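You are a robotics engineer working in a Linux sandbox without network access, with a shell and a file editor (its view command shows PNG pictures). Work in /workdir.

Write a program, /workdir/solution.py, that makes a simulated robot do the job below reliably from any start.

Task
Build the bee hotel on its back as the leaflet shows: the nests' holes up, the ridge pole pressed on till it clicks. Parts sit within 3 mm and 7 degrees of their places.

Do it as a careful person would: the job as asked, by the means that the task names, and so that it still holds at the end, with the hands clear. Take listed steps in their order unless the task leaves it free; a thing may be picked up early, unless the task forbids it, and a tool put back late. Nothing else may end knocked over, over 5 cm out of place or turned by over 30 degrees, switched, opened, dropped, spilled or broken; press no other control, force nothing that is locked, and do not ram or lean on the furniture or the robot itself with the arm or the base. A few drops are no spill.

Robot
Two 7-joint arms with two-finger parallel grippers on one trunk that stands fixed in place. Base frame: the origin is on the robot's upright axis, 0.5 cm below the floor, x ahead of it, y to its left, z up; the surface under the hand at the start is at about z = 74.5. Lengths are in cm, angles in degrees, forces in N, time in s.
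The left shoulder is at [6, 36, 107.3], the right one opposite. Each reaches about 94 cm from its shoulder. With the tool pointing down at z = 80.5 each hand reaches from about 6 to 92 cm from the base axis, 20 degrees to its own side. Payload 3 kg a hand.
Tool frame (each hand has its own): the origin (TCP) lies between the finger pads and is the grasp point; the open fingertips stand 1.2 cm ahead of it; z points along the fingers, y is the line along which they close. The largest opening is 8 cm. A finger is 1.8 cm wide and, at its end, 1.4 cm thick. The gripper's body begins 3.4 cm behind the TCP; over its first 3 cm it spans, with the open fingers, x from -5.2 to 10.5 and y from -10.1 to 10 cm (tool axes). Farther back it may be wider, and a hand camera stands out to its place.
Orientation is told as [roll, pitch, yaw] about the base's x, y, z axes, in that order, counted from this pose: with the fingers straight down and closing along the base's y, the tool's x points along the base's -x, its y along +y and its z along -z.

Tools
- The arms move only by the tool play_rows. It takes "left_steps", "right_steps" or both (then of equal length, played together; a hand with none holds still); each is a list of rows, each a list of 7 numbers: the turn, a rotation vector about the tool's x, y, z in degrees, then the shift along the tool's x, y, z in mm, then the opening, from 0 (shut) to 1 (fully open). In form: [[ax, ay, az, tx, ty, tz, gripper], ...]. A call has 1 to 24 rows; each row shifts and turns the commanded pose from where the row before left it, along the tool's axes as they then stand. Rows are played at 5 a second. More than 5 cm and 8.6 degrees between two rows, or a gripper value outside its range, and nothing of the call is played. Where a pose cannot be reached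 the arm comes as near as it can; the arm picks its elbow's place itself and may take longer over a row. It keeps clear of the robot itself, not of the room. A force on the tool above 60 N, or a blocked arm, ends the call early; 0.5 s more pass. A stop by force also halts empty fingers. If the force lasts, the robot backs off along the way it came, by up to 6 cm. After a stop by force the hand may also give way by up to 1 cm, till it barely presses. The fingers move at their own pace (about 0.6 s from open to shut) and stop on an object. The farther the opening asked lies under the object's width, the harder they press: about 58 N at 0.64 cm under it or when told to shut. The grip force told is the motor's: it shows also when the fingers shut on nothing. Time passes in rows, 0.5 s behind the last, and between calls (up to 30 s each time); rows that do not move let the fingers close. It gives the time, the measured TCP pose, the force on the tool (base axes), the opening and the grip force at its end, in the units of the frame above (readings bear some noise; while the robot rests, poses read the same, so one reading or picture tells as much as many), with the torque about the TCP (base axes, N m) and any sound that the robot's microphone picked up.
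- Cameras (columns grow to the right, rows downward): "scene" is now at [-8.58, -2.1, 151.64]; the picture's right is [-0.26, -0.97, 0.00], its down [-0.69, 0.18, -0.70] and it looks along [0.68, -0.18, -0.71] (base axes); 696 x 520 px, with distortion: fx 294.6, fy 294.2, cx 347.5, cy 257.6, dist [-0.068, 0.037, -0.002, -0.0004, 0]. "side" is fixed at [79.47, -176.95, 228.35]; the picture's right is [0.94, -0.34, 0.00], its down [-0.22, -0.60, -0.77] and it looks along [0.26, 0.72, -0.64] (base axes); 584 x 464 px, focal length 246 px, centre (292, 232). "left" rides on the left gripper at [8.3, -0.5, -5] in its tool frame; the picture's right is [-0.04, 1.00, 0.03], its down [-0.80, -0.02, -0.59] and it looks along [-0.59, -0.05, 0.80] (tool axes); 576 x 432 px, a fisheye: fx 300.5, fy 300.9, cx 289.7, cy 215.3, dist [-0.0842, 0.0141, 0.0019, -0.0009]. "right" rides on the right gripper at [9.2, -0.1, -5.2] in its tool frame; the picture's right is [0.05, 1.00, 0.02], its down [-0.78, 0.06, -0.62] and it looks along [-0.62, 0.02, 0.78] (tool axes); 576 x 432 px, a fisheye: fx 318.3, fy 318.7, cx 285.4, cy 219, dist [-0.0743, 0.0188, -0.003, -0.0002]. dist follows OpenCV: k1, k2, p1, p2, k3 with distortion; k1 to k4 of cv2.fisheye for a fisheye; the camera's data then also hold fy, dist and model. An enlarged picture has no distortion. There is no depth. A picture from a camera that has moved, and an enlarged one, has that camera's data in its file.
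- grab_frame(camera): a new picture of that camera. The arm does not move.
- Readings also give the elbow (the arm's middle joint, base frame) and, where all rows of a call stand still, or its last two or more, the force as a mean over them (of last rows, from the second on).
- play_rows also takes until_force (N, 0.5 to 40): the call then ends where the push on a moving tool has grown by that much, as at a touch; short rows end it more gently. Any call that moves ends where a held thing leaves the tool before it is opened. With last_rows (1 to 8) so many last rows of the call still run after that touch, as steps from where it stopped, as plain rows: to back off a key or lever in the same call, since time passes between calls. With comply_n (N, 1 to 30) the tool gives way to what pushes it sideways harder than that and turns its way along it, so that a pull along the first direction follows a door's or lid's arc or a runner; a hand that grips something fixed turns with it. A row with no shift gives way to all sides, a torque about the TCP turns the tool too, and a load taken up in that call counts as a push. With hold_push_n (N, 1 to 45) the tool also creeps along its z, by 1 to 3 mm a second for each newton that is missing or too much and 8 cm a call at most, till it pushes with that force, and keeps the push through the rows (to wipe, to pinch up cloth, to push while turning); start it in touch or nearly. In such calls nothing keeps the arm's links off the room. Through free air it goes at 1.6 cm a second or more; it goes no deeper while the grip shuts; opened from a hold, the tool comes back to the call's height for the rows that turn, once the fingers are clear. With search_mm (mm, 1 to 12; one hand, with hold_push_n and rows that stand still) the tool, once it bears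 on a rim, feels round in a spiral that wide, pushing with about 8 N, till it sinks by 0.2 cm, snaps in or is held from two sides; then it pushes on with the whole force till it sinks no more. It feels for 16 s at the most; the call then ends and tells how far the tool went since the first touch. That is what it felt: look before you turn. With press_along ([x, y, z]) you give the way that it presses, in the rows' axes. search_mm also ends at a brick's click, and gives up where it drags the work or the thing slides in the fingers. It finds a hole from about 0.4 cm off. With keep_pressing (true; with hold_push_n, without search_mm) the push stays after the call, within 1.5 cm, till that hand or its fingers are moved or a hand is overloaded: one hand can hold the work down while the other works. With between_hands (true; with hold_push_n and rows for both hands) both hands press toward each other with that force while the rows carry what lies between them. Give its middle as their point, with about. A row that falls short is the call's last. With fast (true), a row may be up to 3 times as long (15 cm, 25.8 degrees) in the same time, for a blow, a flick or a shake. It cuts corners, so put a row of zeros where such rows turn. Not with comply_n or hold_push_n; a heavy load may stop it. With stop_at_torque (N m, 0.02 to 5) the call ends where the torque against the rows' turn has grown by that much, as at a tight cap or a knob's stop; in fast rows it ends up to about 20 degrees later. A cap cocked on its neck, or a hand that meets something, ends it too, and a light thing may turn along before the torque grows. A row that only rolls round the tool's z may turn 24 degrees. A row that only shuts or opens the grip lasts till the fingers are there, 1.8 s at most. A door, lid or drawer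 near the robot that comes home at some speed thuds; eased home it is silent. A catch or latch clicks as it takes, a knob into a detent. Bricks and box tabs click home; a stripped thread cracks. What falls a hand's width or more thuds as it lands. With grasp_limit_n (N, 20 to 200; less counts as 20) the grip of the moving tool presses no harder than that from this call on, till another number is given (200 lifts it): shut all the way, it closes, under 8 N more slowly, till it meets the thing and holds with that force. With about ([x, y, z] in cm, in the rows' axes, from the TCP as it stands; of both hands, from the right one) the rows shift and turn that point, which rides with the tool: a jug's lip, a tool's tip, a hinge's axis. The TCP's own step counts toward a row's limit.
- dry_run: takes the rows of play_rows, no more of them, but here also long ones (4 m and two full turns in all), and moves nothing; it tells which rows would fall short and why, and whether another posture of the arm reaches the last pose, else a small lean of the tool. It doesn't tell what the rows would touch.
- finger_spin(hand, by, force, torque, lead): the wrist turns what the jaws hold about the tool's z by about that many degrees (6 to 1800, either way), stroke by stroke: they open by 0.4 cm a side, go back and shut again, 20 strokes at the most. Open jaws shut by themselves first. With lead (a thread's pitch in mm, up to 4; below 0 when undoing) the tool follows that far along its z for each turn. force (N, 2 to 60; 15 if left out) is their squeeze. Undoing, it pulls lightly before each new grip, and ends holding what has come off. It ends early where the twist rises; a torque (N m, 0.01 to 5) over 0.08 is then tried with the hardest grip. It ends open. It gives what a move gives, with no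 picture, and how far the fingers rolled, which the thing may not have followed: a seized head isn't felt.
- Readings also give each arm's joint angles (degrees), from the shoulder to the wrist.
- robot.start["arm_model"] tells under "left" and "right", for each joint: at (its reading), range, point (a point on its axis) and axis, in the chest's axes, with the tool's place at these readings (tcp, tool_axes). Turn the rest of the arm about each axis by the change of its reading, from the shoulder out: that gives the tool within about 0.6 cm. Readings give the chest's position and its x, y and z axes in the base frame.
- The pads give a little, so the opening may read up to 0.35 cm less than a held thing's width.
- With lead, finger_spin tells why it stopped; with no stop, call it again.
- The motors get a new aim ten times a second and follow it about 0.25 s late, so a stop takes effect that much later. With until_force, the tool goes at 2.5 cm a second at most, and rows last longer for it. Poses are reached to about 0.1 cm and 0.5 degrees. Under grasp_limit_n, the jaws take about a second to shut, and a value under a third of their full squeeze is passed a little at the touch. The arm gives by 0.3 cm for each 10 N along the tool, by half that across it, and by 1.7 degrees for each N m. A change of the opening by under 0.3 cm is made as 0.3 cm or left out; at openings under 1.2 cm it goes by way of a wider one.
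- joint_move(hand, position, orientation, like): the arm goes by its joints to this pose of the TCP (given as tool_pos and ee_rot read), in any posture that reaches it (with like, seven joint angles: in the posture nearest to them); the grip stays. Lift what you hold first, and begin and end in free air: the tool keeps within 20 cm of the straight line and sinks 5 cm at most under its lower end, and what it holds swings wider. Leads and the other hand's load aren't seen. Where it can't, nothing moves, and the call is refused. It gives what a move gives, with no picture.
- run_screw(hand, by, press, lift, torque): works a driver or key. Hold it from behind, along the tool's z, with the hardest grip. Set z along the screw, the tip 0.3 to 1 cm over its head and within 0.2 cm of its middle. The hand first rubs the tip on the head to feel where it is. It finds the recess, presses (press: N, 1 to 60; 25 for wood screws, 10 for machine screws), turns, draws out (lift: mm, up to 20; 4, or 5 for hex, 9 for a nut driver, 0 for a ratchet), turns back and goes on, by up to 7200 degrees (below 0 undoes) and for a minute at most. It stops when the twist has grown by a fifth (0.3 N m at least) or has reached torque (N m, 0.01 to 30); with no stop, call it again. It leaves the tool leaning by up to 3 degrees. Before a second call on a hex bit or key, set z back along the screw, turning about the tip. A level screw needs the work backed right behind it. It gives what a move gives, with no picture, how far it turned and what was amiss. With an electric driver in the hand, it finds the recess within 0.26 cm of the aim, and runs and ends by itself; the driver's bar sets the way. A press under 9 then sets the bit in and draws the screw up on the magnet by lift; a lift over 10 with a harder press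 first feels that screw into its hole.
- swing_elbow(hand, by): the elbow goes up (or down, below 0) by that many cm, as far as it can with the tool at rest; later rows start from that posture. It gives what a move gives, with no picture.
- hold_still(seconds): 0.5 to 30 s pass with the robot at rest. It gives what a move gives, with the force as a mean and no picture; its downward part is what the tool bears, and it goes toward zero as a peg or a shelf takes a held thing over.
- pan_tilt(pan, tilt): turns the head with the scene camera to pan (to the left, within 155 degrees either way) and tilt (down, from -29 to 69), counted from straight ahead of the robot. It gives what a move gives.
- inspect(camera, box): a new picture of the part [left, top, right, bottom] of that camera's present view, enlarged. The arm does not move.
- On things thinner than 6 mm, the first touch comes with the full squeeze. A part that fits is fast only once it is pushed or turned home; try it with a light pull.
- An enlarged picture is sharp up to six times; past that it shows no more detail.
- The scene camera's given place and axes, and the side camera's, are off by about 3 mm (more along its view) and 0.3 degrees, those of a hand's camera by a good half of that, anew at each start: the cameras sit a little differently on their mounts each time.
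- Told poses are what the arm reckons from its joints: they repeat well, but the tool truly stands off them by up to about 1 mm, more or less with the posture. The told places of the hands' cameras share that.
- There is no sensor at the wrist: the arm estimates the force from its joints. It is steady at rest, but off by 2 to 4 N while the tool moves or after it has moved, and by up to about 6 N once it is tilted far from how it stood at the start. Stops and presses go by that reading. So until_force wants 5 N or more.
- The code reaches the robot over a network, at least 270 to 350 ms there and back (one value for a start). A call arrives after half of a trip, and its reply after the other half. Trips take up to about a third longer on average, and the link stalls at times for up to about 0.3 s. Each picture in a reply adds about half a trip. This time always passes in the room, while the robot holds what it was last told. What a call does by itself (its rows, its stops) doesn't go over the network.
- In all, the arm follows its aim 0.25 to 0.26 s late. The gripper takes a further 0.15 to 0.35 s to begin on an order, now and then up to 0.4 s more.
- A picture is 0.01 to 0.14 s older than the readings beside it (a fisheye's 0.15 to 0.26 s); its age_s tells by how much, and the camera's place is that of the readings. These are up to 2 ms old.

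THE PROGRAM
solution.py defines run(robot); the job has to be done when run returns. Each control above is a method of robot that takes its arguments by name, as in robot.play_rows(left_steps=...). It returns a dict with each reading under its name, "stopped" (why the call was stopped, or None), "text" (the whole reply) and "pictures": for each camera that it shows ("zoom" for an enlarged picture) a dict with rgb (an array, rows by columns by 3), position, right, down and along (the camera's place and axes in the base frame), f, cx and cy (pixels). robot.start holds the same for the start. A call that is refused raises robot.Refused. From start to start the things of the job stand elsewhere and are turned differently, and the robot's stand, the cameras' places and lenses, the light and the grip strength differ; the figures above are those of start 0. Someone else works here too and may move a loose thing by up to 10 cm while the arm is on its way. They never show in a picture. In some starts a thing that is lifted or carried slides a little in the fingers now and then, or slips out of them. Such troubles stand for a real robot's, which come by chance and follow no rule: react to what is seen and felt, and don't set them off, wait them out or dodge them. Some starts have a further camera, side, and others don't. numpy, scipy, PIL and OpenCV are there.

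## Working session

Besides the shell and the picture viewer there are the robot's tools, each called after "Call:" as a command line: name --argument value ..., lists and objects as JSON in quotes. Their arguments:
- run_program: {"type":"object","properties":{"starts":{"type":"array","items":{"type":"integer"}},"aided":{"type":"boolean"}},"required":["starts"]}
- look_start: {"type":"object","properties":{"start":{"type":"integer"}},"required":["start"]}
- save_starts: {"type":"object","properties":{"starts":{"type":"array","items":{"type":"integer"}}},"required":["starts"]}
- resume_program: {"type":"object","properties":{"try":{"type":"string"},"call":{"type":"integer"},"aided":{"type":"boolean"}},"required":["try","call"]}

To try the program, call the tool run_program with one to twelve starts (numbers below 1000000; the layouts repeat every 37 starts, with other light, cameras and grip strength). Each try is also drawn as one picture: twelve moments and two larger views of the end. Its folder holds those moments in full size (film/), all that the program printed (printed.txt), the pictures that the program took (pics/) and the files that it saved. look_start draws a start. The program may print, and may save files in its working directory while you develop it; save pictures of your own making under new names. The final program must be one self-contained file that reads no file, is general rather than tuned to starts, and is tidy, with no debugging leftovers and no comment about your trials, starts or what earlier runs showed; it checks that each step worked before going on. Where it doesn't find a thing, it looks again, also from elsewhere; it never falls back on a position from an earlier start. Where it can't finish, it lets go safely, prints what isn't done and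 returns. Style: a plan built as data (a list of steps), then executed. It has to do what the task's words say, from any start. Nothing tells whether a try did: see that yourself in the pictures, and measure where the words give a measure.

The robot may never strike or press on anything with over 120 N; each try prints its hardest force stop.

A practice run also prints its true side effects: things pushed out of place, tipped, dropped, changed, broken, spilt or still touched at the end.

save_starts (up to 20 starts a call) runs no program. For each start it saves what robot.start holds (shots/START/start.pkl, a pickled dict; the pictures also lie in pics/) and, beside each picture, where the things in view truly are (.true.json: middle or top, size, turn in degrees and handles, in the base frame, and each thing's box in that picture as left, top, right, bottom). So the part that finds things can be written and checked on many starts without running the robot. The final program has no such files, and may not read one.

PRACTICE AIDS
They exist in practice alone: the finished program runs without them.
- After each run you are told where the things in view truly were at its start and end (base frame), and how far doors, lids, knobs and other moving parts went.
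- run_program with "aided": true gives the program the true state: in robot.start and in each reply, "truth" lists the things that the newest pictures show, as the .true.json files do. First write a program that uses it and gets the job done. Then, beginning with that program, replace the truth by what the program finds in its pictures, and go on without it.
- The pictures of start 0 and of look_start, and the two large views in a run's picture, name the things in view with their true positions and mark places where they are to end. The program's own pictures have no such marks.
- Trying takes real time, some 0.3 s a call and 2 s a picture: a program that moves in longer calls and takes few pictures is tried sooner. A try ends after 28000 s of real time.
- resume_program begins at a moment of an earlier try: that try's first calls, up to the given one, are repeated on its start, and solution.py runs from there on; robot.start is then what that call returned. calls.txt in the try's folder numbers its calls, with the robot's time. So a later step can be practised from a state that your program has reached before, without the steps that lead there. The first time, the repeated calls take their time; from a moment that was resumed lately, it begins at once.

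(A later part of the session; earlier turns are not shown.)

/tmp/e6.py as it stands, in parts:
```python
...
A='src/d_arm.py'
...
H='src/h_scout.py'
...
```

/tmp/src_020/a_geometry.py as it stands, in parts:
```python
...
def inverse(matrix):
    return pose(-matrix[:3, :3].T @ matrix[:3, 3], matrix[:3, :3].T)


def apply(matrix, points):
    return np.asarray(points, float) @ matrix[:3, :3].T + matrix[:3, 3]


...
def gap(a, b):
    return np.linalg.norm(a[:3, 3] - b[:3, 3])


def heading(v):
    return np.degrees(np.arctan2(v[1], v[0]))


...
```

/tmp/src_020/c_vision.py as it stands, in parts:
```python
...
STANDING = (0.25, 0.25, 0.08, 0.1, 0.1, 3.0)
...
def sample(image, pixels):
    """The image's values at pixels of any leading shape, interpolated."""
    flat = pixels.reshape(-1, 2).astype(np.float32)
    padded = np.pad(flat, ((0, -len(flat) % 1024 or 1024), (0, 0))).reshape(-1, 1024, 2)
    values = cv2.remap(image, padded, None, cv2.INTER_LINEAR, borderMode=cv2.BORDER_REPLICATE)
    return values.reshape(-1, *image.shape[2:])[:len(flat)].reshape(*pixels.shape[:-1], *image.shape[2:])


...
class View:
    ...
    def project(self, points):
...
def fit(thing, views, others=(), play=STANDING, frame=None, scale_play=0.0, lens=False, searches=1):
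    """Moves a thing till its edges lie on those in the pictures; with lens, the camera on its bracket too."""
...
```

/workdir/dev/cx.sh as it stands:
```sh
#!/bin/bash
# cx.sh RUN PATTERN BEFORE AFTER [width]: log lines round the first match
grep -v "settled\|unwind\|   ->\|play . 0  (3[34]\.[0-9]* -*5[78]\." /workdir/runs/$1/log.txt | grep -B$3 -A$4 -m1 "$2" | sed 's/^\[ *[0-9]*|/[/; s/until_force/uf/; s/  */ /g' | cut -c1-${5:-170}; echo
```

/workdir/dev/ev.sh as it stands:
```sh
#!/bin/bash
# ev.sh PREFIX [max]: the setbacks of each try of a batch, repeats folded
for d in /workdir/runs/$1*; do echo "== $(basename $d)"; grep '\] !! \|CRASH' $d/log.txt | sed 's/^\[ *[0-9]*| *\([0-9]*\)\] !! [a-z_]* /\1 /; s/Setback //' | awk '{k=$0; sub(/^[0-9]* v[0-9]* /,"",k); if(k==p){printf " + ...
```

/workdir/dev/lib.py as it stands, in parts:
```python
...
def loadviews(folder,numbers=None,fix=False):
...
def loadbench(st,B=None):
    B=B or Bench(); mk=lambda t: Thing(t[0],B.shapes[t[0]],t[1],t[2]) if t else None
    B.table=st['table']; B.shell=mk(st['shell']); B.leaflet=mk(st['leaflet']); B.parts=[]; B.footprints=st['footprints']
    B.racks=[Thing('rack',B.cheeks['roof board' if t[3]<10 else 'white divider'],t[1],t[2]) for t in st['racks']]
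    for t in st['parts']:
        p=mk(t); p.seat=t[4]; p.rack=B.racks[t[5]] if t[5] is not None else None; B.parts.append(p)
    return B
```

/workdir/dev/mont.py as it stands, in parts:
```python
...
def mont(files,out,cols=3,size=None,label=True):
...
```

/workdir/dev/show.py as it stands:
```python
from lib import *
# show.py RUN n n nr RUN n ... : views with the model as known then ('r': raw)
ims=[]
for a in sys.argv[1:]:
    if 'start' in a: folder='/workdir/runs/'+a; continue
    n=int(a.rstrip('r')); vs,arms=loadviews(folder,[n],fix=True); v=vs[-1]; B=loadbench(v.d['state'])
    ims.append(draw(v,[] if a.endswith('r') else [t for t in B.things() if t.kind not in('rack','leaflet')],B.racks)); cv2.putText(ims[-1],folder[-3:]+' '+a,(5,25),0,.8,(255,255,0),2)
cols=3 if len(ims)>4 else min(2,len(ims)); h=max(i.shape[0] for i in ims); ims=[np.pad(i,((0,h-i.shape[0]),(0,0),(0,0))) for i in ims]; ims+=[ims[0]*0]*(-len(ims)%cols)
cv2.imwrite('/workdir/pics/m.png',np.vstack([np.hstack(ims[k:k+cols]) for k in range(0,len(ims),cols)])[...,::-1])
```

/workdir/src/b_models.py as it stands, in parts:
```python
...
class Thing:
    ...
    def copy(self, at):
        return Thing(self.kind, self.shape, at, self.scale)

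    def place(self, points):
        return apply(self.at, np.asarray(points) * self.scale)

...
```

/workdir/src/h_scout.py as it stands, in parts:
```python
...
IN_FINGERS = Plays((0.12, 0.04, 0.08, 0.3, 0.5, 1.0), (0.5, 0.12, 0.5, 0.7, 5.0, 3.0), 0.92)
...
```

Call:
run_program --starts '[225,226,230,231]'

```text
start 225: the program ran to its end; ended at 1275 s after 567 calls; force stops 0; side effects: none; picture: runs/022_start225/film.png
truly, at the start (base frame, cm): bee hotel shell middle [78.1, -9.4, 77.6], turned 180.0 degrees; slotted divider middle [61.7, 15.1, 77.7], turned 82.0 degrees; slotted divider middle [57.5, 15.6, 77.7], turned 82.0 degrees; slotted divider middle [53.3, 16.2, 77.7], turned 82.0 degrees; slotted divider middle [65.8, 14.5, 77.7], turned 82.0 degrees; drilled log middle [60.7, -17.5, 77.9], turned -1.0 degrees; cane bundle middle [63.1, -30.0, 77.9], turned 145.0 degrees; drilled log middle [53.2, -17.6, 77.9], turned -82.0 degrees; cane bundle middle [57.2, -35.0, 77.9], turned -127.0 degrees; slotted nest block middle [66.0, -39.6, 77.9], turned -42.0 degrees; cane bundle middle [86.3, -28.5, 77.9], turned -115.0 degrees; drilled log middle [57.4, -44.8, 77.9], turned -8.0 degrees; cane bundle middle [72.6, -26.1, 77.9], turned 49.0 degrees; drilled log middle [77.5, -47.0, 77.9], turned 78.0 degrees; gable block middle [78.4, 34.3, 76.8], turned 108.0 degrees; roof board middle [64.9, 35.0, 79.3], turned 101.0 degrees
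truly, at the end (base frame, cm): bee hotel shell middle [61.4, -6.6, 77.6], turned 108.0 degrees; slotted divider middle [62.5, -6.2, 78.3], turned 108.0 degrees; slotted divider middle [67.3, -4.7, 78.3], turned 108.0 degrees; slotted divider middle [65.6, -7.8, 78.3], turned 18.0 degrees; slotted divider middle [64.1, -3.0, 78.3], turned 18.0 degrees; drilled log middle [71.2, -8.7, 79.4], turned 109.0 degrees; cane bundle middle [60.3, -7.0, 79.4], turned 4.0 degrees; drilled log middle [68.1, 0.8, 79.4], turned -12.0 degrees; cane bundle middle [66.5, -10.3, 79.4], turned -76.0 degrees; slotted nest block middle [65.0, -5.5, 79.4], turned -72.0 degrees; cane bundle middle [69.7, -4.0, 79.4], turned 28.0 degrees; drilled log middle [58.6, -2.2, 79.4], turned 49.0 degrees; cane bundle middle [63.3, -0.7, 79.4], turned 106.0 degrees; drilled log middle [61.6, -11.8, 79.4], turned 168.0 degrees; gable block middle [54.7, -8.7, 78.3], turned 108.0 degrees; roof board middle [52.7, -2.9, 79.9], turned 78.0 degrees
The bee hotel is built.

start 226: the program ran to its end; ended at 1324 s after 584 calls; force stops 0; side effects: none; picture: runs/022_start226/film.png
truly, at the start (base frame, cm): bee hotel shell middle [64.5, 10.7, 77.7], turned -84.0 degrees; slotted divider middle [51.7, 28.6, 77.8], turned 114.0 degrees; slotted divider middle [55.3, 30.2, 77.8], turned 114.0 degrees; slotted divider middle [59.5, 30.6, 77.8], turned 114.0 degrees; slotted divider middle [62.6, 33.4, 77.8], turned 114.0 degrees; drilled log middle [64.3, -25.3, 78.0], turned 108.0 degrees; cane bundle middle [60.8, -5.3, 78.0], turned -173.0 degrees; drilled log middle [55.9, -31.6, 78.0], turned -44.0 degrees; cane bundle middle [82.1, -8.4, 78.0], turned 66.0 degrees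; slotted nest block middle [74.8, -23.9, 78.0], turned 113.0 degrees; cane bundle middle [47.8, 0.6, 78.0], turned 52.0 degrees; drilled log middle [72.1, -17.3, 78.0], turned 134.0 degrees; cane bundle middle [51.6, -16.0, 78.0], turned -139.0 degrees; drilled log middle [79.3, 6.9, 78.0], turned -118.0 degrees; gable block middle [74.7, 36.7, 77.0], turned -78.0 degrees; roof board middle [45.0, 42.1, 79.3], turned 104.0 degrees
truly, at the end (base frame, cm): bee hotel shell middle [64.4, 10.6, 77.7], turned -84.0 degrees; slotted divider middle [63.2, 10.5, 78.4], turned 96.0 degrees; slotted divider middle [58.5, 10.0, 78.4], turned 96.0 degrees; slotted divider middle [61.1, 7.9, 78.4], turned -174.0 degrees; slotted divider middle [60.6, 12.6, 78.4], turned -174.0 degrees; drilled log middle [66.2, 6.0, 79.4], turned 128.0 degrees; cane bundle middle [61.4, 5.6, 79.4], turned 95.0 degrees; drilled log middle [65.1, 15.4, 79.4], turned -117.0 degrees; cane bundle middle [56.2, 9.8, 79.4], turned 6.0 degrees; slotted nest block middle [60.9, 10.3, 79.4], turned 96.0 degrees; cane bundle middle [65.5, 10.8, 79.4], turned -83.0 degrees; drilled log middle [56.6, 5.1, 79.4], turned 42.0 degrees; cane bundle middle [60.5, 14.9, 79.4], turned 148.0 degrees; drilled log middle [55.7, 14.5, 79.4], turned -84.0 degrees; gable block middle [70.9, 11.4, 78.4], turned -84.0 degrees; roof board middle [70.5, 17.1, 79.9], turned 127.0 degrees
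The bee hotel is built.

start 230: the program ran to its end; ended at 1241 s after 549 calls; force stops 0; side effects: none; picture: runs/022_start230/film.png
truly, at the start (base frame, cm): bee hotel shell middle [70.2, -3.4, 77.2], turned -101.0 degrees; slotted divider middle [72.2, 14.2, 77.2], turned 80.0 degrees; slotted divider middle [64.8, 15.5, 77.2], turned 80.0 degrees; slotted divider middle [68.5, 14.9, 77.2], turned 80.0 degrees; slotted divider middle [61.2, 16.2, 77.2], turned 80.0 degrees; drilled log middle [52.6, -7.0, 77.4], turned 78.0 degrees; cane bundle middle [67.3, -29.5, 77.4], turned -138.0 degrees; drilled log middle [72.7, -48.6, 77.4], turned -161.0 degrees; cane bundle middle [83.5, -25.7, 77.4], turned -134.0 degrees; slotted nest block middle [78.8, -48.1, 77.4], turned 89.0 degrees; cane bundle middle [60.4, -48.0, 77.4], turned -10.0 degrees; drilled log middle [57.6, -18.3, 77.4], turned -137.0 degrees; cane bundle middle [71.7, -36.3, 77.4], turned 179.0 degrees; drilled log middle [67.7, -16.3, 77.4], turned -48.0 degrees; gable block middle [87.2, 17.9, 76.5], turned 105.0 degrees; roof board middle [61.3, 37.3, 78.7], turned 66.0 degrees
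truly, at the end (base frame, cm): bee hotel shell middle [60.0, -3.3, 77.2], turned -101.0 degrees; slotted divider middle [54.6, -2.3, 77.8], turned 79.0 degrees; slotted divider middle [59.0, -3.1, 77.8], turned 79.0 degrees; slotted divider middle [57.2, -0.5, 77.8], turned 169.0 degrees; slotted divider middle [56.4, -4.9, 77.8], turned -11.0 degrees; drilled log middle [60.4, -7.9, 78.7], turned 78.0 degrees; cane bundle middle [55.9, -7.1, 78.7], turned 170.0 degrees; drilled log middle [62.1, 0.8, 78.7], turned 110.0 degrees; cane bundle middle [61.3, -3.5, 78.7], turned 156.0 degrees; slotted nest block middle [56.8, -2.7, 78.7], turned 78.0 degrees; cane bundle middle [52.5, -1.8, 78.7], turned -157.0 degrees; drilled log middle [53.2, 2.5, 78.7], turned 168.0 degrees; cane bundle middle [57.6, 1.6, 78.7], turned 109.0 degrees; drilled log middle [51.5, -6.2, 78.7], turned -132.0 degrees; gable block middle [66.1, -4.5, 77.8], turned -101.0 degrees; roof board middle [67.3, 0.8, 79.3], turned 109.0 degrees
The bee hotel is built.

start 231: the program ran to its end; ended at 1114 s after 502 calls; force stops 0; side effects: none; picture: runs/022_start231/film.png
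truly, at the start (base frame, cm): bee hotel shell middle [70.6, -21.8, 76.5], turned -115.0 degrees; slotted divider middle [65.2, 0.6, 76.6], turned 74.0 degrees; slotted divider middle [57.9, 2.6, 76.6], turned 74.0 degrees; slotted divider middle [61.5, 1.6, 76.6], turned 74.0 degrees; slotted divider middle [54.2, 3.6, 76.6], turned 74.0 degrees; drilled log middle [65.7, -39.9, 76.8], turned -59.0 degrees; cane bundle middle [64.9, -65.2, 76.8], turned -23.0 degrees; drilled log middle [53.0, -52.6, 76.8], turned -53.0 degrees; cane bundle middle [73.0, -56.0, 76.8], turned -170.0 degrees; slotted nest block middle [53.8, -70.5, 76.8], turned 27.0 degrees; cane bundle middle [46.8, -30.4, 76.8], turned -74.0 degrees; drilled log middle [52.2, -36.1, 76.8], turned 95.0 degrees; cane bundle middle [67.6, -46.4, 76.8], turned 96.0 degrees; drilled log middle [75.5, -42.6, 76.8], turned -178.0 degrees; gable block middle [75.1, 12.1, 75.9], turned 92.0 degrees; roof board middle [54.1, 19.5, 78.1], turned 107.0 degrees
truly, at the end (base frame, cm): bee hotel shell middle [70.9, -21.8, 76.5], turned -116.0 degrees; slotted divider middle [69.9, -21.4, 77.2], turned 64.0 degrees; slotted divider middle [65.8, -19.4, 77.2], turned 64.0 degrees; slotted divider middle [66.9, -22.5, 77.2], turned -26.0 degrees; slotted divider middle [68.8, -18.4, 77.2], turned -25.0 degrees; drilled log middle [65.8, -14.6, 78.2], turned -55.0 degrees; cane bundle middle [63.8, -18.5, 78.2], turned -175.0 degrees; drilled log middle [74.0, -18.3, 78.2], turned -145.0 degrees; cane bundle middle [69.9, -16.3, 78.2], turned 121.0 degrees; slotted nest block middle [67.9, -20.5, 78.2], turned 64.0 degrees; cane bundle middle [66.0, -24.5, 78.2], turned -144.0 degrees; drilled log middle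 [61.9, -22.5, 78.2], turned 4.0 degrees; cane bundle middle [71.9, -22.2, 78.2], turned -39.0 degrees; drilled log middle [70.0, -26.5, 78.2], turned -174.0 degrees; gable block middle [76.5, -24.6, 77.2], turned -116.0 degrees; roof board middle [74.3, -29.6, 78.7], turned 34.0 degrees
The bee hotel is built.
```

```bash
cd /workdir; dev/ev.sh 022; for d in runs/022*; do echo $d $(grep -c "click" $d/log.txt) $(grep "felt\|proud" $d/log.txt | awk '{printf "%s%s ", substr($(NF-1),1,1), $NF}'); done; ls runs/022_start225/film; cat dev/mont.py
```

```text
== 022_start225
706 v85 Lost the cane bundle slipped out of the fingers
== 022_start226
660 v82 the cane bundle did not find its way in
689 v86 the cane bundle stuck on its way down +v88
1158 v144 Lost the ridge pole is not where it should be
== 022_start230
495 v67 Lost the nest block is not where it should be
== 022_start231
400 v60 Lost the fingers missed the nest block
runs/022_start225 0 p0.05 p0.07 p0.01 p0.02 p0.04 p-0.01 p-0.01 p-0.03 p-0.05 p-0.01 p-0.03 p-0.02 p-0.03 p0.00 p0.00 p-0.01 f0.19 p0.00
runs/022_start226 0 p0.06 p0.04 p0.03 p0.01 p0.03 p-0.01 p-0.01 p0.00 p-0.02 p0.01 p0.06 p-0.01 p-0.02 p-0.01 p-0.01 p0.02 f0.25 p0.01
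runs/022_start230 0 p0.03 p0.03 p0.02 p0.02 p0.01 p-0.03 p-0.03 p-0.03 p-0.03 p0.01 p-0.00 p-0.00 p-0.01 p-0.02 p-0.01 p0.02 f0.07 p-0.01
runs/022_start231 0 p0.05 p0.03 p0.02 p0.03 p0.01 p0.00 p-0.03 p0.02 p-0.02 p-0.06 p0.04 p-0.00 p-0.01 p0.03 p0.00 p-0.03 f-0.04 p0.01
00_0s.png
01_39s.png
02_77s.png
03_150s.png
04_216s.png
05_312s.png
06_395s.png
07_551s.png
08_763s.png
09_995s.png
10_1104s.png
11_1275s.png
import sys
from PIL import Image, ImageDraw
def mont(files,out,cols=3,size=None,label=True):
    ims=[Image.open(f).convert('RGB') if isinstance(f,str) else Image.fromarray(f) for f in files]
    if size: ims=[im.resize((size,int(size*im.size[1]/im.size[0])),Image.LANCZOS) for im in ims]
    W=max(i.size[0] for i in ims);H=max(i.size[1] for i in ims)
    m=Image.new('RGB',(W*min(cols,len(ims)),H*((len(ims)+cols-1)//cols)))
    d=ImageDraw.Draw(m)
    for i,im in enumerate(ims):
        m.paste(im,((i%cols)*W,(i//cols)*H))
        if label and isinstance(files[i],str): d.text(((i%cols)*W+3,(i//cols)*H+3),files[i].replace('runs/','').replace('pics/','')[-34:],fill=(0,255,255))
    m.save(out)
if __name__=='__main__':
    mont(sys.argv[3:],'/workdir/pics/m.png',int(sys.argv[1]),int(sys.argv[2]))
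```

```bash
cd /workdir && for d in runs/022* runs/020_start206 runs/017_start150; do echo $d; grep "heard" $d/log.txt | sed 's/^\[ *[0-9]*|/[/; s/  */ /g' | cut -c1-200; done; dev/cx.sh 022_start226 "felt" 12 4; dev/cx.sh 022_start226 "did not find its way" 12 45 150; python dev/mont.py 2 800 runs/022_start22[56]/film/11* runs/022_start23[01]/film/11*
```

```text
runs/022_start225
[1267] play r 4 (51.25 -9.92 87.41|yaw 107.6 tilt 0.3) F [-0.5 0.9 0.7] open 0.0 {'heard': 'snap'}
runs/022_start226
[1312] play r 15 {'until_force': 8.0} (74.75 12.05 86.03|yaw 34.4 tilt 18.8) F [ 1.6 -2.2 -0.7] open 0.0 TOUCH {'heard': 'snap'}
runs/022_start230
[1231] play l 5 {'hold_push_n': 20} (69.42 -5.39 84.67|yaw -101.5 tilt 0.7) F [-1. 1.5 20. ] open 0.0 {'heard': 'snap'}
runs/022_start231
[1105] play r 5 {'hold_push_n': 20} (79.84 -26.17 84.11|yaw 63.7 tilt 0.8) F [ 0.4 -2.4 19.7] open 0.0 {'heard': 'snap'}
runs/020_start206
[1059] play r 5 {'hold_push_n': 35} (77.40 -25.55 84.03|yaw 95.2 tilt 0.5) F [-2.6 -2.5 35.5] open 0.0 {'heard': 'snap'}
runs/017_start150
[1205] play r 5 {'hold_push_n': 35} (60.83 -11.66 84.23|yaw -6.2 tilt 0.2) F [-8.7 -6.5 34.1] open 0.0 {'heard': 'snap'}
[1264] play l 0 (54.18 0.29 99.90|yaw 86.6 tilt 90.2) F [ 1.3 -0.9 -1.4] open 3.58 
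[1267] hop [ 54.17 0.09 101.94] ('seat', 'right', 'cost 3.1 short 1.75', 'pitch -17', '(0.00 13.74 1.40|yaw -60.0 tilt 0.0)')
[1286] refit hotel v160 [ 0.09 0.21 -0.05] [-0. 0. -0.] [0.91 0.88 0.29] 157
[1286] refit ridge pole v160 [-0.2 0.02 0.2 ] [ 0.1 0.9 -1. ] [0.93 1. 0.97] 65
[1292] play r 19 {'uf': 8.0} (74.69 11.84 86.94|yaw 34.9 tilt 18.9) F [ 2.1 -0.5 -1.3] open 2.14 
[1292] refit hotel v161 [ 0.01 -0. -0.04] [ 0. 0. -0.] [0.76 0.78 0.42] 267
[1292] refit ridge pole v161 [-0.02 -0.03 -0.02] [ 0.1 -0. -0.3] [0.92 0.94 0.78] 50
[1298] play r 7 {'uf': 6} (74.12 11.65 85.66|yaw 34.5 tilt 18.8) F [ 4.7 -1.1 0. ] open 2.14 
[1299] play r 1 {'uf': 12} (74.14 11.65 85.50|yaw 34.4 tilt 18.8) F [ 3.3 -0.2 0.4] open 2.14 
[1299] let go at (0.05 13.54 3.12|yaw -60.2 tilt 0.1) F [ 3.3 -0.2 0.4]
[1301] play r 0 (74.14 11.65 85.50|yaw 34.4 tilt 18.8) F [2.9 0.2 0.4] open 2.84 
[1312] play r 15 {'uf': 8.0} (74.75 12.05 86.03|yaw 34.4 tilt 18.8) F [ 1.6 -2.2 -0.7] open 0.0 TOUCH {'heard': 'snap'}
[1314] felt 0.25
[1314] refit hotel v162 [-0. -0.02 -0.07] [ 0. 0. -0.] [0.79 0.65 0.42] 290
[1314] refit ridge pole v162 [-0.01 0.07 0.01] [-0.1 -0. -0. ] [0.91 1. 0.47] 34
[1314] proud 0.01
[1324] END

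[ 627] refit cane bundle v79 [-0.27 -0.09 0.16] [-0.3 5.1 2.3] [0.8 1. 0.99] 35
[ 627] hop [56.44 9.8 84.17] ('seat', 'right', 'cost 1.4 short 0.70', 'pitch -18', '(-0.00 -4.80 1.40|yaw 105.0 tilt 0.0)')
[ 630] refit hotel v80 [0.02 0.01 0.01] [-0. 0. -0.1] [0.66 0.97 0.93] 430
[ 630] refit cane bundle v80 [-0.56 -0.09 0.43] [ 0.3 -1.7 -2. ] [0.82 1. 0.98] 66
[ 630] hop [56.99 9.86 87.56] ('seat', 'right', 'cost 1.0 short 0.70', 'pitch -23', '(-0.00 -4.80 1.40|yaw 105.0 tilt 0.0)')
[ 633] refit hotel v81 [-0.02 -0.01 -0.01] [ 0. 0. -0.] [0.62 0.97 0.92] 427
[ 633] refit cane bundle v81 [ 0.01 -0.02 0.03] [ 0.1 -0. -0.1] [0.81 1. 0.97] 67
[ 638] play r 8 {'uf': 8.0} (55.27 9.94 86.75|yaw 6.1 tilt 21.6) F [ 2.2 -1. 0.6] open 3.88 
[ 638] refit hotel v82 [ 0. -0.01 -0.01] [-0. -0. 0.] [0.75 1. 0.95] 288
[ 638] refit cane bundle v82 [-0.02 -0.01 -0.03] [ 0.1 0. -0.1] [0.84 1. 0.97] 68
[ 642] play r 8 {'uf': 6} (55.29 9.98 86.06|yaw 5.9 tilt 21.5) F [ 2.8 -0.5 -0.6] open 3.88 TOUCH 
[ 660] play r 5 {'hold_push_n': 9, 'search_mm': 3} (55.48 9.94 85.86|yaw 5.0 tilt 21.6) F [3.7 0.7 9.2] open 3.84 {'the right tool went since the firs
[ 660] !! build v82 Setback the cane bundle did not find its way in
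[ 660] !!! RECOVER Setback the cane bundle did not find its way in
[ 663] play r 0 (55.49 9.96 85.86|yaw 4.9 tilt 21.6) F [4.2 1.4 8.6] open 3.84 
[ 665] STEP [8] cane bundle
[ 665] hop [56.47 9.89 88.81] ('seat', 'right', 'cost 1.0 short 0.70', 'pitch -22', '(-0.00 -4.80 1.40|yaw 120.0 tilt 0.0)')
[ 668] refit hotel v83 [-0.01 0.01 -0.02] [-0. 0. -0.1] [0.58 0.98 0.95] 493
[ 668] refit cane bundle v83 [ 0.1 -0.03 0.04] [ 0.1 2.8 -0.7] [0.85 1. 0.96] 33
[ 672] play r 8 {'uf': 8.0} (55.31 9.75 86.76|yaw 20.4 tilt 24.3) F [ 2.6 -1.1 -0.3] open 3.84 
[ 672] refit hotel v84 [ 0. 0.01 -0.03] [-0. -0. 0.] [0.64 0.97 0.99] 350
[ 672] refit cane bundle v84 [ 0.14 -0.02 0.46] [-0. 1.7 -0. ] [0.89 1. 0.97] 35
[ 672] hop [56.25 9.88 83.67] ('seat', 'right', 'cost 0.2 short 0.00', 'pitch -24', '(-0.00 -4.80 1.40|yaw 120.0 tilt 0.0)')
[ 675] refit hotel v85 [0.01 0.01 0.01] [-0. 0. -0.] [0.61 0.96 0.95] 478
[ 675] refit cane bundle v85 [-0.02 0.02 0. ] [-0.1 -0. 0.2] [0.83 1. 0.97] 35
[ 680] play r 8 {'uf': 8.0} (55.23 9.77 87.27|yaw 20.2 tilt 25.8) F [ 4.3 -1.3 -0.2] open 3.84 
[ 680] refit hotel v86 [ 0.01 -0.03 -0.01] [ 0. 0. -0.1] [0.7 0.97 0.99] 360
[ 680] refit cane bundle v86 [-0.01 -0.05 0.01] [ 0.1 -0. -0.3] [0.83 1. 0.96] 35
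[ 685] play r 7 {'uf': 6} (55.27 9.75 86.14|yaw 20.2 tilt 25.8) F [ 1.2 -1. 0.8] open 3.84 
[ 686] play r 13 {'uf': 12} (55.27 9.74 85.88|yaw 20.3 tilt 25.8) F [4.9 0.1 0.5] open 3.84 TOUCH 
[ 689] play r 13 {'uf': 25} (55.52 9.95 84.90|yaw 19.6 tilt 26.6) F [4.1 0. 1. ] open 3.84 TOUCH 
[ 689] !! build v86 Setback the cane bundle stuck on its way down
[ 689] !!! RECOVER Setback the cane bundle stuck on its way down
[ 692] play r 0 (55.51 9.96 84.94|yaw 19.6 tilt 26.6) F [ 4.5 -0.1 0.7] open 3.84 
[ 694] STEP [8] cane bundle
[ 694] hop [56.6 10.1 88.77] ('seat', 'right', 'cost 0.3 short 0.00', 'pitch -27', '(-0.00 -4.80 1.40|yaw 135.0 tilt 0.0)')
[ 697] refit hotel v87 [-0.02 -0. 0.03] [-0. 0. 0.1] [0.67 0.97 0.92] 449
[ 697] refit cane bundle v87 [0.02 0.01 0. ] [ 0. 0. -0.1] [0.69 0.95 0.96] 35
[ 701] play r 8 {'uf': 8.0} (55.33 9.52 87.25|yaw 34.7 tilt 25.7) F [ 1.3 -1.6 0. ] open 3.84 
[ 701] refit hotel v88 [-0.02 0.02 0. ] [-0. 0. 0.1] [0.74 0.99 0.97] 344
[ 701] refit cane bundle v88 [0.02 0.02 0. ] [-0. 0. 0.] [0.66 0.95 0.97] 38
[ 707] play r 7 {'uf': 6} (55.35 9.46 86.13|yaw 34.9 tilt 26.1) F [ 1.9 -0.4 1.5] open 3.84 
[ 709] play r 13 {'uf': 12} (55.32 9.45 84.96|yaw 34.8 tilt 26.4) F [ 4.4 0.8 -0.7] open 3.84 TOUCH 
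[ 712] play r 9 {'uf': 25} (55.59 9.58 84.35|yaw 34.5 tilt 26.8) F [ 2.5 -1.2 -1.8] open 3.84 TOUCH 
[ 712] !! build v88 Setback the cane bundle stuck on its way down
[ 712] !!! RECOVER Setback the cane bundle stuck on its way down
[ 714] play r 0 (55.58 9.59 84.37|yaw 34.5 tilt 26.8) F [ 3. -0.8 -1.8] open 3.84 
[ 717] STEP [8] cane bundle
[ 717] hop [56.57 10. 88.24] ('seat', 'right', 'cost 0.3 short 0.00', 'pitch -27', '(-0.00 -4.80 1.40|yaw 150.0 tilt 0.0)')
[ 720] refit hotel v89 [-0.01 -0.02 0.02] [-0. 0. 0.1] [0.64 0.96 0.89] 461
[ 720] refit cane bundle v89 [-0.23 -0.09 -0.01] [-0.4 5.2 2.4] [0.57 0.86 0.95] 35
[ 720] hop [56.2 9.82 87.85] ('seat', 'right', 'cost 0.6 short 0.35', 'pitch -26', '(-0.00 -4.80 1.40|yaw 90.0 tilt 0.0)')
[ 725] refit hotel v90 [0.07 0.02 0.02] [-0. 0. 0.] [0.59 0.96 0.89] 452
[ 725] refit cane bundle v90 [0.36 0.09 0.23] [-0.1 4.1 0.5] [0.58 0.74 0.98] 36
[ 725] hop [55.88 9.91 87.31] ('seat', 'right', 'cost 0.0 short 0.00', 'pitch -31', '(-0.00 -4.80 1.40|yaw 105.0 tilt 0.0)')
[ 729] refit hotel v91 [-0.01 0.01 -0. ] [-0. 0. -0.1] [0.62 0.98 0.93] 406
[ 729] refit cane bundle v91 [ 0.31 -0.01 0.47] [ 0.1 4.3 -0.8] [0.66 0.71 0.99] 38
[ 729] hop [56.04 9.84 87.15] ('seat', 'right', 'cost 0.0 short 0.00', 'pitch -35', '(-0.00 -4.80 1.40|yaw 105.0 tilt 0.0)')
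```

View /workdir/runs/022_start226/film.png

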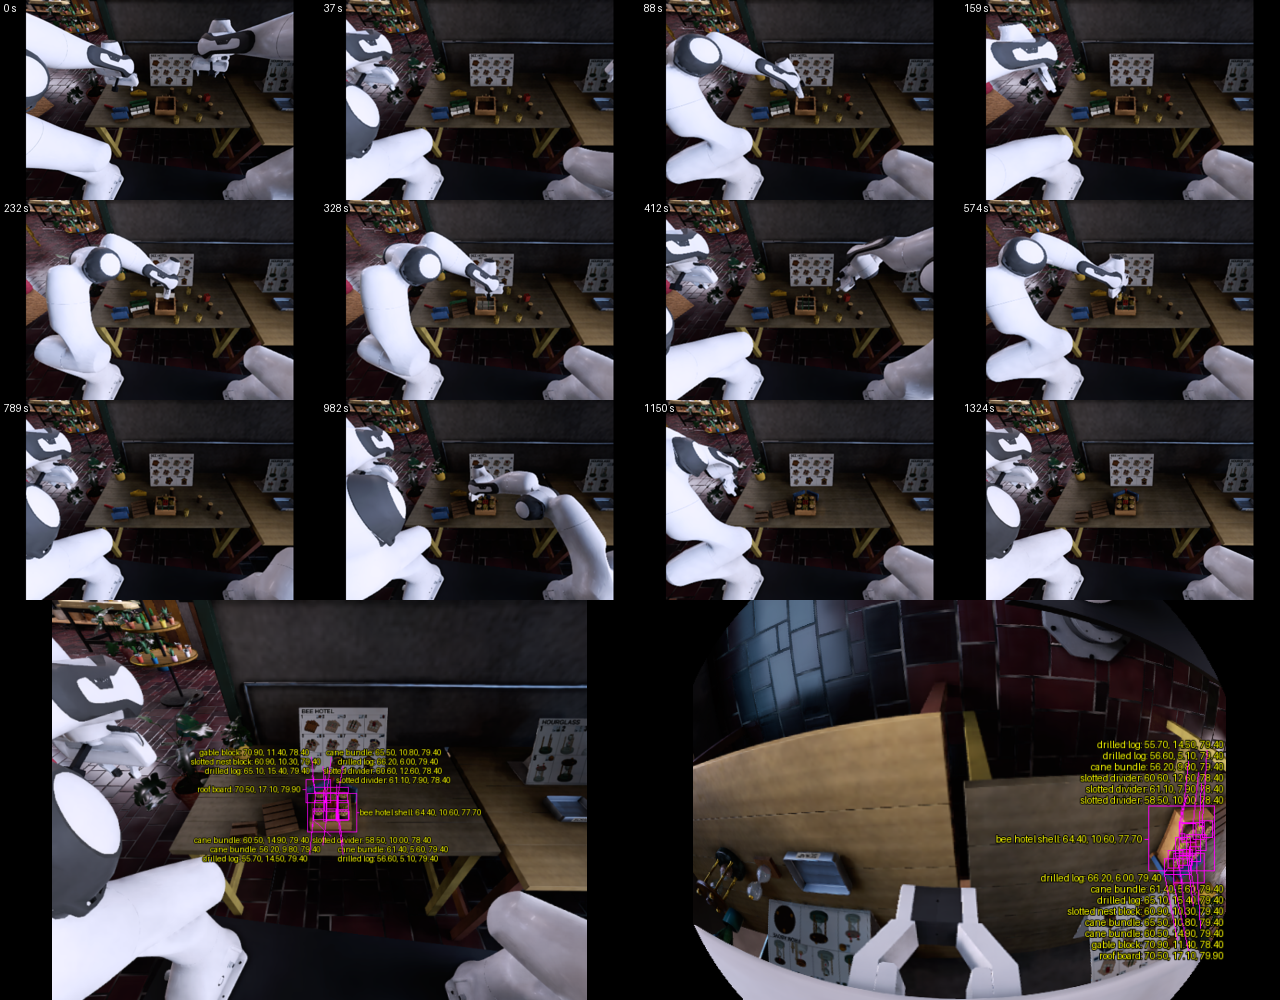

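```bash
cd /workdir && dev/cx.sh 022_start225 "felt" 10 0; dev/cx.sh 022_start226 "refit cane bundle v79" 16 0 150;  dev/cx.sh 022_start226 "refit cane bundle v91" 0 22 150; cd dev; python show.py 022_start226 76 79 82 88 91 93
```

```text
[1237] refit ridge pole v143 [0.05 0.01 0.01] [-0.1 -0.1 0.1] [0.91 1. 0.77] 54
[1242] play r 8 {'uf': 6} (51.21 -9.79 86.03|yaw 107.6 tilt 0.1) F [ 1.4 0.7 -0.7] open 2.27 
[1244] play r 4 {'uf': 12} (51.20 -9.75 85.08|yaw 107.6 tilt 0.2) F [ 1.7 -1. 6.4] open 2.27 
[1244] let go at (0.02 14.40 2.58|yaw 179.8 tilt 0.1) F [ 1.7 -1. 6.4]
[1246] play r 0 (51.19 -9.75 85.08|yaw 107.6 tilt 0.1) F [2.5 0.2 0.9] open 2.97 
[1258] play r 15 {'uf': 8.0} (51.28 -9.87 86.08|yaw 107.6 tilt 0.1) F [ 1. -2.2 1. ] open 0.0 TOUCH 
[1261] play r 5 {'hold_push_n': 20} (51.38 -9.81 86.04|yaw 107.6 tilt 0.2) F [-1.7 -3.4 20.2] open 0.0 
[1263] play r 5 {'hold_push_n': 35} (51.41 -9.82 86.00|yaw 107.7 tilt 0.2) F [-5.7 -5.4 36.2] open 0.0 
[1265] play r 5 {'hold_push_n': 45} (51.40 -9.83 85.97|yaw 107.6 tilt 0.1) F [-8.4 -7.4 45.5] open 0.0 
[1267] play r 4 (51.25 -9.92 87.41|yaw 107.6 tilt 0.3) F [-0.5 0.9 0.7] open 0.0 {'heard': 'snap'}
[1269] felt 0.19

[ 586] play l 11 {'uf': 12} (60.42 14.94 82.20|yaw -114.1 tilt 0.2) F [-2. -1. -0.6] open 3.8 
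[ 586] let go at (-4.73 -0.07 1.67|yaw 45.0 tilt 0.0) F [-2. -1. -0.6]
[ 588] play l 0 (60.42 14.94 82.20|yaw -114.1 tilt 0.2) F [-1.9 -0.9 -0.4] open 4.5 
[ 590] refit hotel v76 [-0. 0.01 0.02] [ 0. -0. 0.] [0.7 0.86 0.97] 597
[ 590] refit cane bundle v76 [ 0.14 -0.02 -0.01] [0.1 0.3 5.2] [0.97 0.86 0.65] 172
[ 590] proud 0.00
[ 590] STEP [8] cane bundle
[ 590] hop [82.03 -8.35 77.97] ('seat', 'right', 'cost 2.2 short 0.70', 'pitch -18', '(-0.00 -4.80 1.40|yaw 105.0 tilt 0.0)')
[ 610] refit cane bundle v77 [ 0.11 0.07 -0.03] [ 0. 0. -0.1] [0.98 0.99 1. ] 191
[ 614] play r 12 {'uf': 8.0} (82.19 -8.28 80.24|yaw -8.6 tilt 18.1) F [ 2.3 -3. 0.8] open 5.21 
[ 616] play r 0 (82.19 -8.28 80.25|yaw -8.6 tilt 18.1) F [ 2.3 -3.1 0.9] open 3.88 
[ 618] hop [82.17 -8.3 80.45] ('seat', 'right', 'cost 1.0 short 0.70', 'pitch -18', '(-0.00 -4.80 1.40|yaw 105.0 tilt 0.0)')
[ 623] refit hotel v78 [0.01 0.1 0.03] [-0. 0. -0.1] [0.67 0.97 0.9 ] 428
[ 623] refit cane bundle v78 [-0.03 -0. -0.08] [ 0. 0. -0.] [0.69 1. 1. ] 161
[ 627] play r 8 {'uf': 8.0} (56.33 9.83 86.51|yaw 6.0 tilt 17.9) F [ 2.7 -1.5 0.7] open 3.88 
[ 627] refit hotel v79 [ 0.01 0.02 -0. ] [-0. -0. 0.] [0.64 0.97 0.82] 329
[ 627] refit cane bundle v79 [-0.27 -0.09 0.16] [-0.3 5.1 2.3] [0.8 1. 0.99] 35

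[ 729] refit cane bundle v91 [ 0.31 -0.01 0.47] [ 0.1 4.3 -0.8] [0.66 0.71 0.99] 38
[ 729] hop [56.04 9.84 87.15] ('seat', 'right', 'cost 0.0 short 0.00', 'pitch -35', '(-0.00 -4.80 1.40|yaw 105.0 tilt 0.0)')
[ 732] refit hotel v92 [0.02 0.03 0.01] [-0. 0. 0.] [0.62 0.96 0.81] 398
[ 732] refit cane bundle v92 [-0.22 0.05 -0.25] [-0. -1.1 -0.2] [0.59 0.79 0.98] 37
[ 737] play r 9 {'uf': 8.0} (55.16 9.97 87.82|yaw 7.1 tilt 38.5) F [ 4.2 -2.7 1.7] open 3.84 
[ 737] refit hotel v93 [-0. -0.02 -0.03] [-0. -0. -0.] [0.75 1. 0.96] 252
[ 737] refit cane bundle v93 [-0.31 -0.08 -0.61] [-0.3 -3.3 2.1] [0.6 0.71 0.97] 35
[ 737] hop [56.36 9.87 84.97] ('seat', 'right', 'cost 0.5 short 0.35', 'pitch -38', '(-0.00 -4.80 1.40|yaw 105.0 tilt 0.0)')
[ 740] refit hotel v94 [-0. -0.02 -0.01] [-0. 0. -0.1] [0.71 0.98 0.93] 400
[ 740] refit cane bundle v94 [0.5 0. 0.63] [ 0.1 2.3 -0.9] [0.68 0.72 0.98] 37
[ 740] hop [56.17 9.8 86.91] ('seat', 'right', 'cost 0.0 short 0.00', 'pitch -35', '(-0.00 -4.80 1.40|yaw 105.0 tilt 0.0)')
[ 743] refit hotel v95 [-0. -0. -0.] [-0. 0. 0.1] [0.62 0.98 0.9 ] 406
[ 743] refit cane bundle v95 [-0.21 0.04 0.22] [ 0. 5.1 -1.2] [0.59 0.78 0.99] 37
[ 743] hop [56.27 9.91 87.64] ('seat', 'right', 'cost 0.0 short 0.00', 'pitch -37', '(-0.00 -4.80 1.40|yaw 105.0 tilt 0.0)')
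[ 746] refit hotel v96 [0.02 0.02 0.01] [-0. 0. -0.] [0.7 0.99 0.76] 357
[ 746] refit cane bundle v96 [-0.14 0.01 -0.19] [ 0. -0.7 -0.6] [0.59 0.75 0.98] 37
[ 751] play r 9 {'uf': 8.0} (55.03 9.95 87.60|yaw 6.3 tilt 42.1) F [ 4.9 -0.6 1. ] open 3.84 
[ 751] refit hotel v97 [-0.03 0.01 -0.01] [-0. -0. -0.] [0.74 1. 0.97] 247
[ 751] refit cane bundle v97 [0.33 0.02 0.32] [ 0. 1.2 -0.6] [0.58 0.6 0.99] 38
[ 751] hop [56.25 9.84 83.63] ('seat', 'right', 'cost 0.0 short 0.00', 'pitch -42', '(-0.00 -4.80 1.40|yaw 105.0 tilt 0.0)')
[ 754] refit hotel v98 [ 0.04 -0.01 -0.02] [-0. 0. 0.] [0.68 0.95 0.73] 357
[ 754] refit cane bundle v98 [-0.14 -0. -0.07] [-0. -1. 0.4] [0.61 0.75 0.99] 38
[ 759] play r 8 {'uf': 8.0} (55.10 10.03 88.01|yaw 5.7 tilt 42.2) F [ 6. -0.6 0.4] open 3.84 
```

View /workdir/pics/m.png

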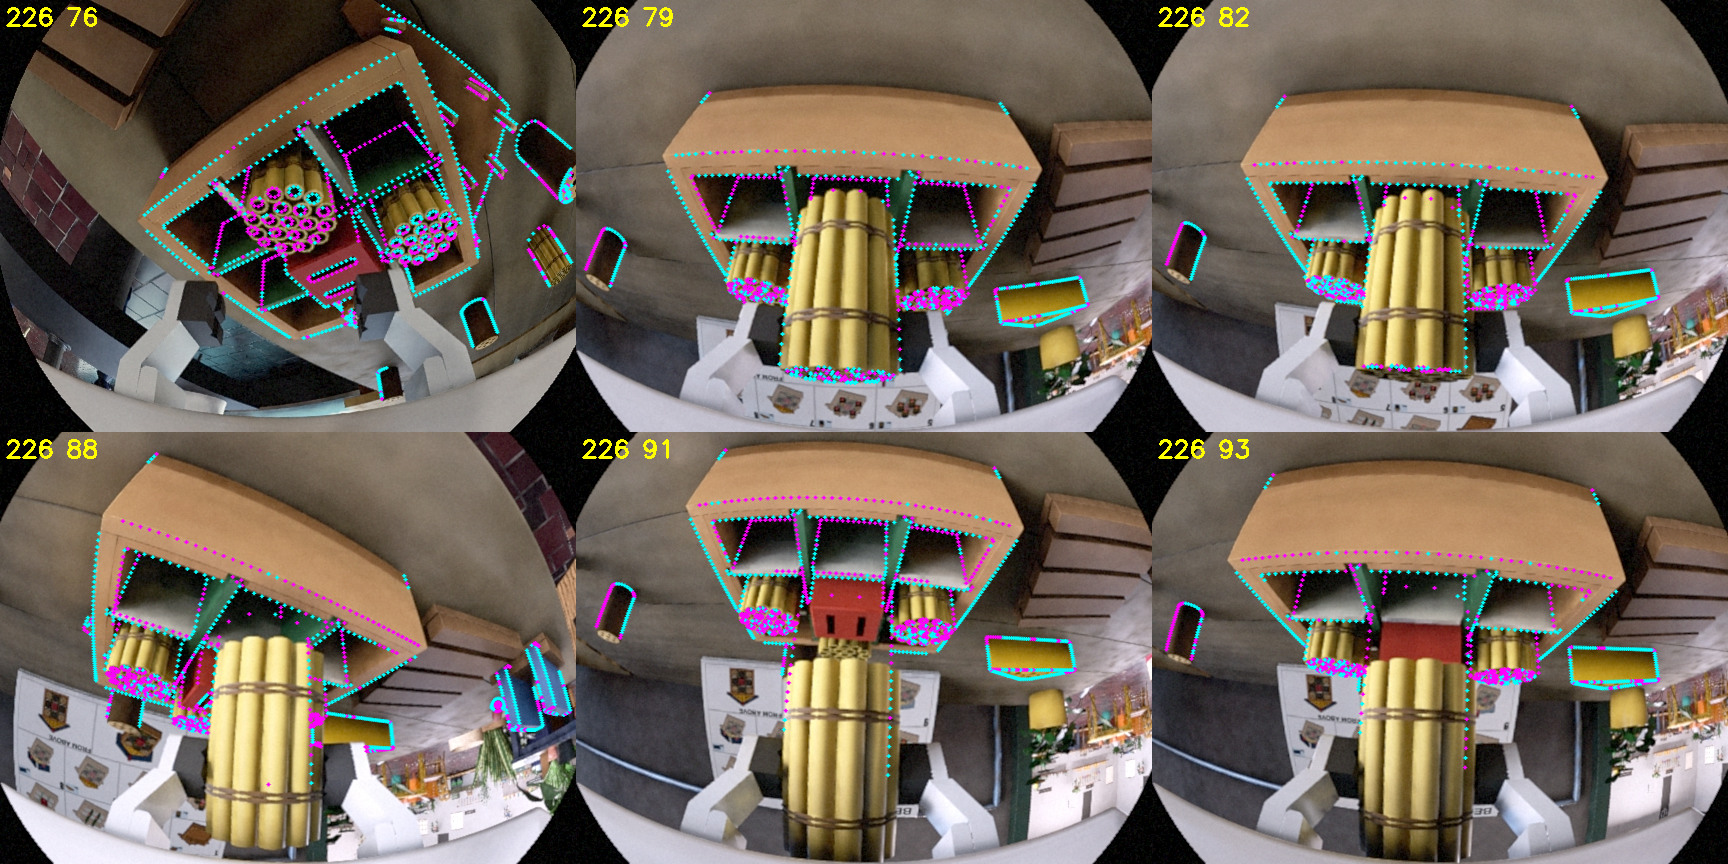

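```bash
cd /workdir/dev && cat > t35.py <<'E'
from lib import *
vs,arms=loadviews('/workdir/runs/022_start226',[77,78],fix=True)
ims=[]
for v in vs:
    B=loadbench(v.d['state']); p=min([q for q in B.parts if q.kind=='cane bundle' and q.seat is None],key=lambda q:gap(q.at,v.tool))
    fit(p,[v],[],IN_FINGERS.narrow if v.number==78 else STANDING,v.tool if v.number==78 else None)
    a0=heading(apply(inverse(p.at),v.eye)); A=np.radians(a0+np.linspace(-60,60,300)); H=np.arange(-.5,7,.01)
    pts=np.dstack([1.98*np.cos(A)[None]+0*H[:,None],1.98*np.sin(A)[None]+0*H[:,None],H[:,None]+0*A[None]])
    im=sample(np.asarray(v.picture['rgb']),v.project(p.place(pts)))[::-1].copy()
    for z in np.arange(0,7,.5): cv2.line(im,(0,int(700-z*100)),(10+15*(z%1==0),int(700-z*100)),(0,255,255),1)
    ims.append(im); prof=im[::-1,100:200,1].mean(1); from scipy.signal import find_peaks; print(H[find_peaks(-prof,prominence=8)[0]])
mont(ims,'/workdir/pics/m.png',2,300)
E
python t35.py; grep -h "refit \(drilled log\|cane bundle\|nest block\|ridge pole\|gable block\)" ../runs/02[02]*/log.txt | awk '$NF<70 {print $(NF-0), $0}' | sed 's/\[ *[0-9]*| *[0-9]*\] *refit//' | awk '{k=$2; n[k]++; s[k]=s[k]" "$1} END{for(k in n) print k,n[k],s[k]}'
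```

```text
[-0.04  1.73  4.94  6.72]
[1.52 1.71 4.71 4.91 6.48 6.62]
ridge 34  59 47 52 58 69 50 59 46 42 62 61 69 51 54 41 62 57 65 50 34 53 60 49 62 53 41 66 60 60 65 47 62 49 41
cane 27  40 40 35 66 67 68 33 35 35 35 35 38 35 36 38 37 35 37 37 37 38 38 36 39 40 39 37
drilled 4  46 46 46 46
```

View /workdir/pics/m.png

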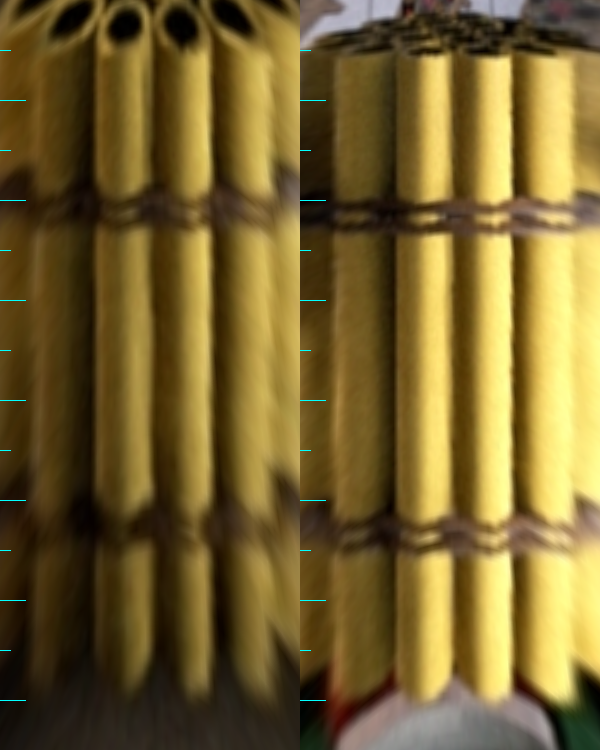

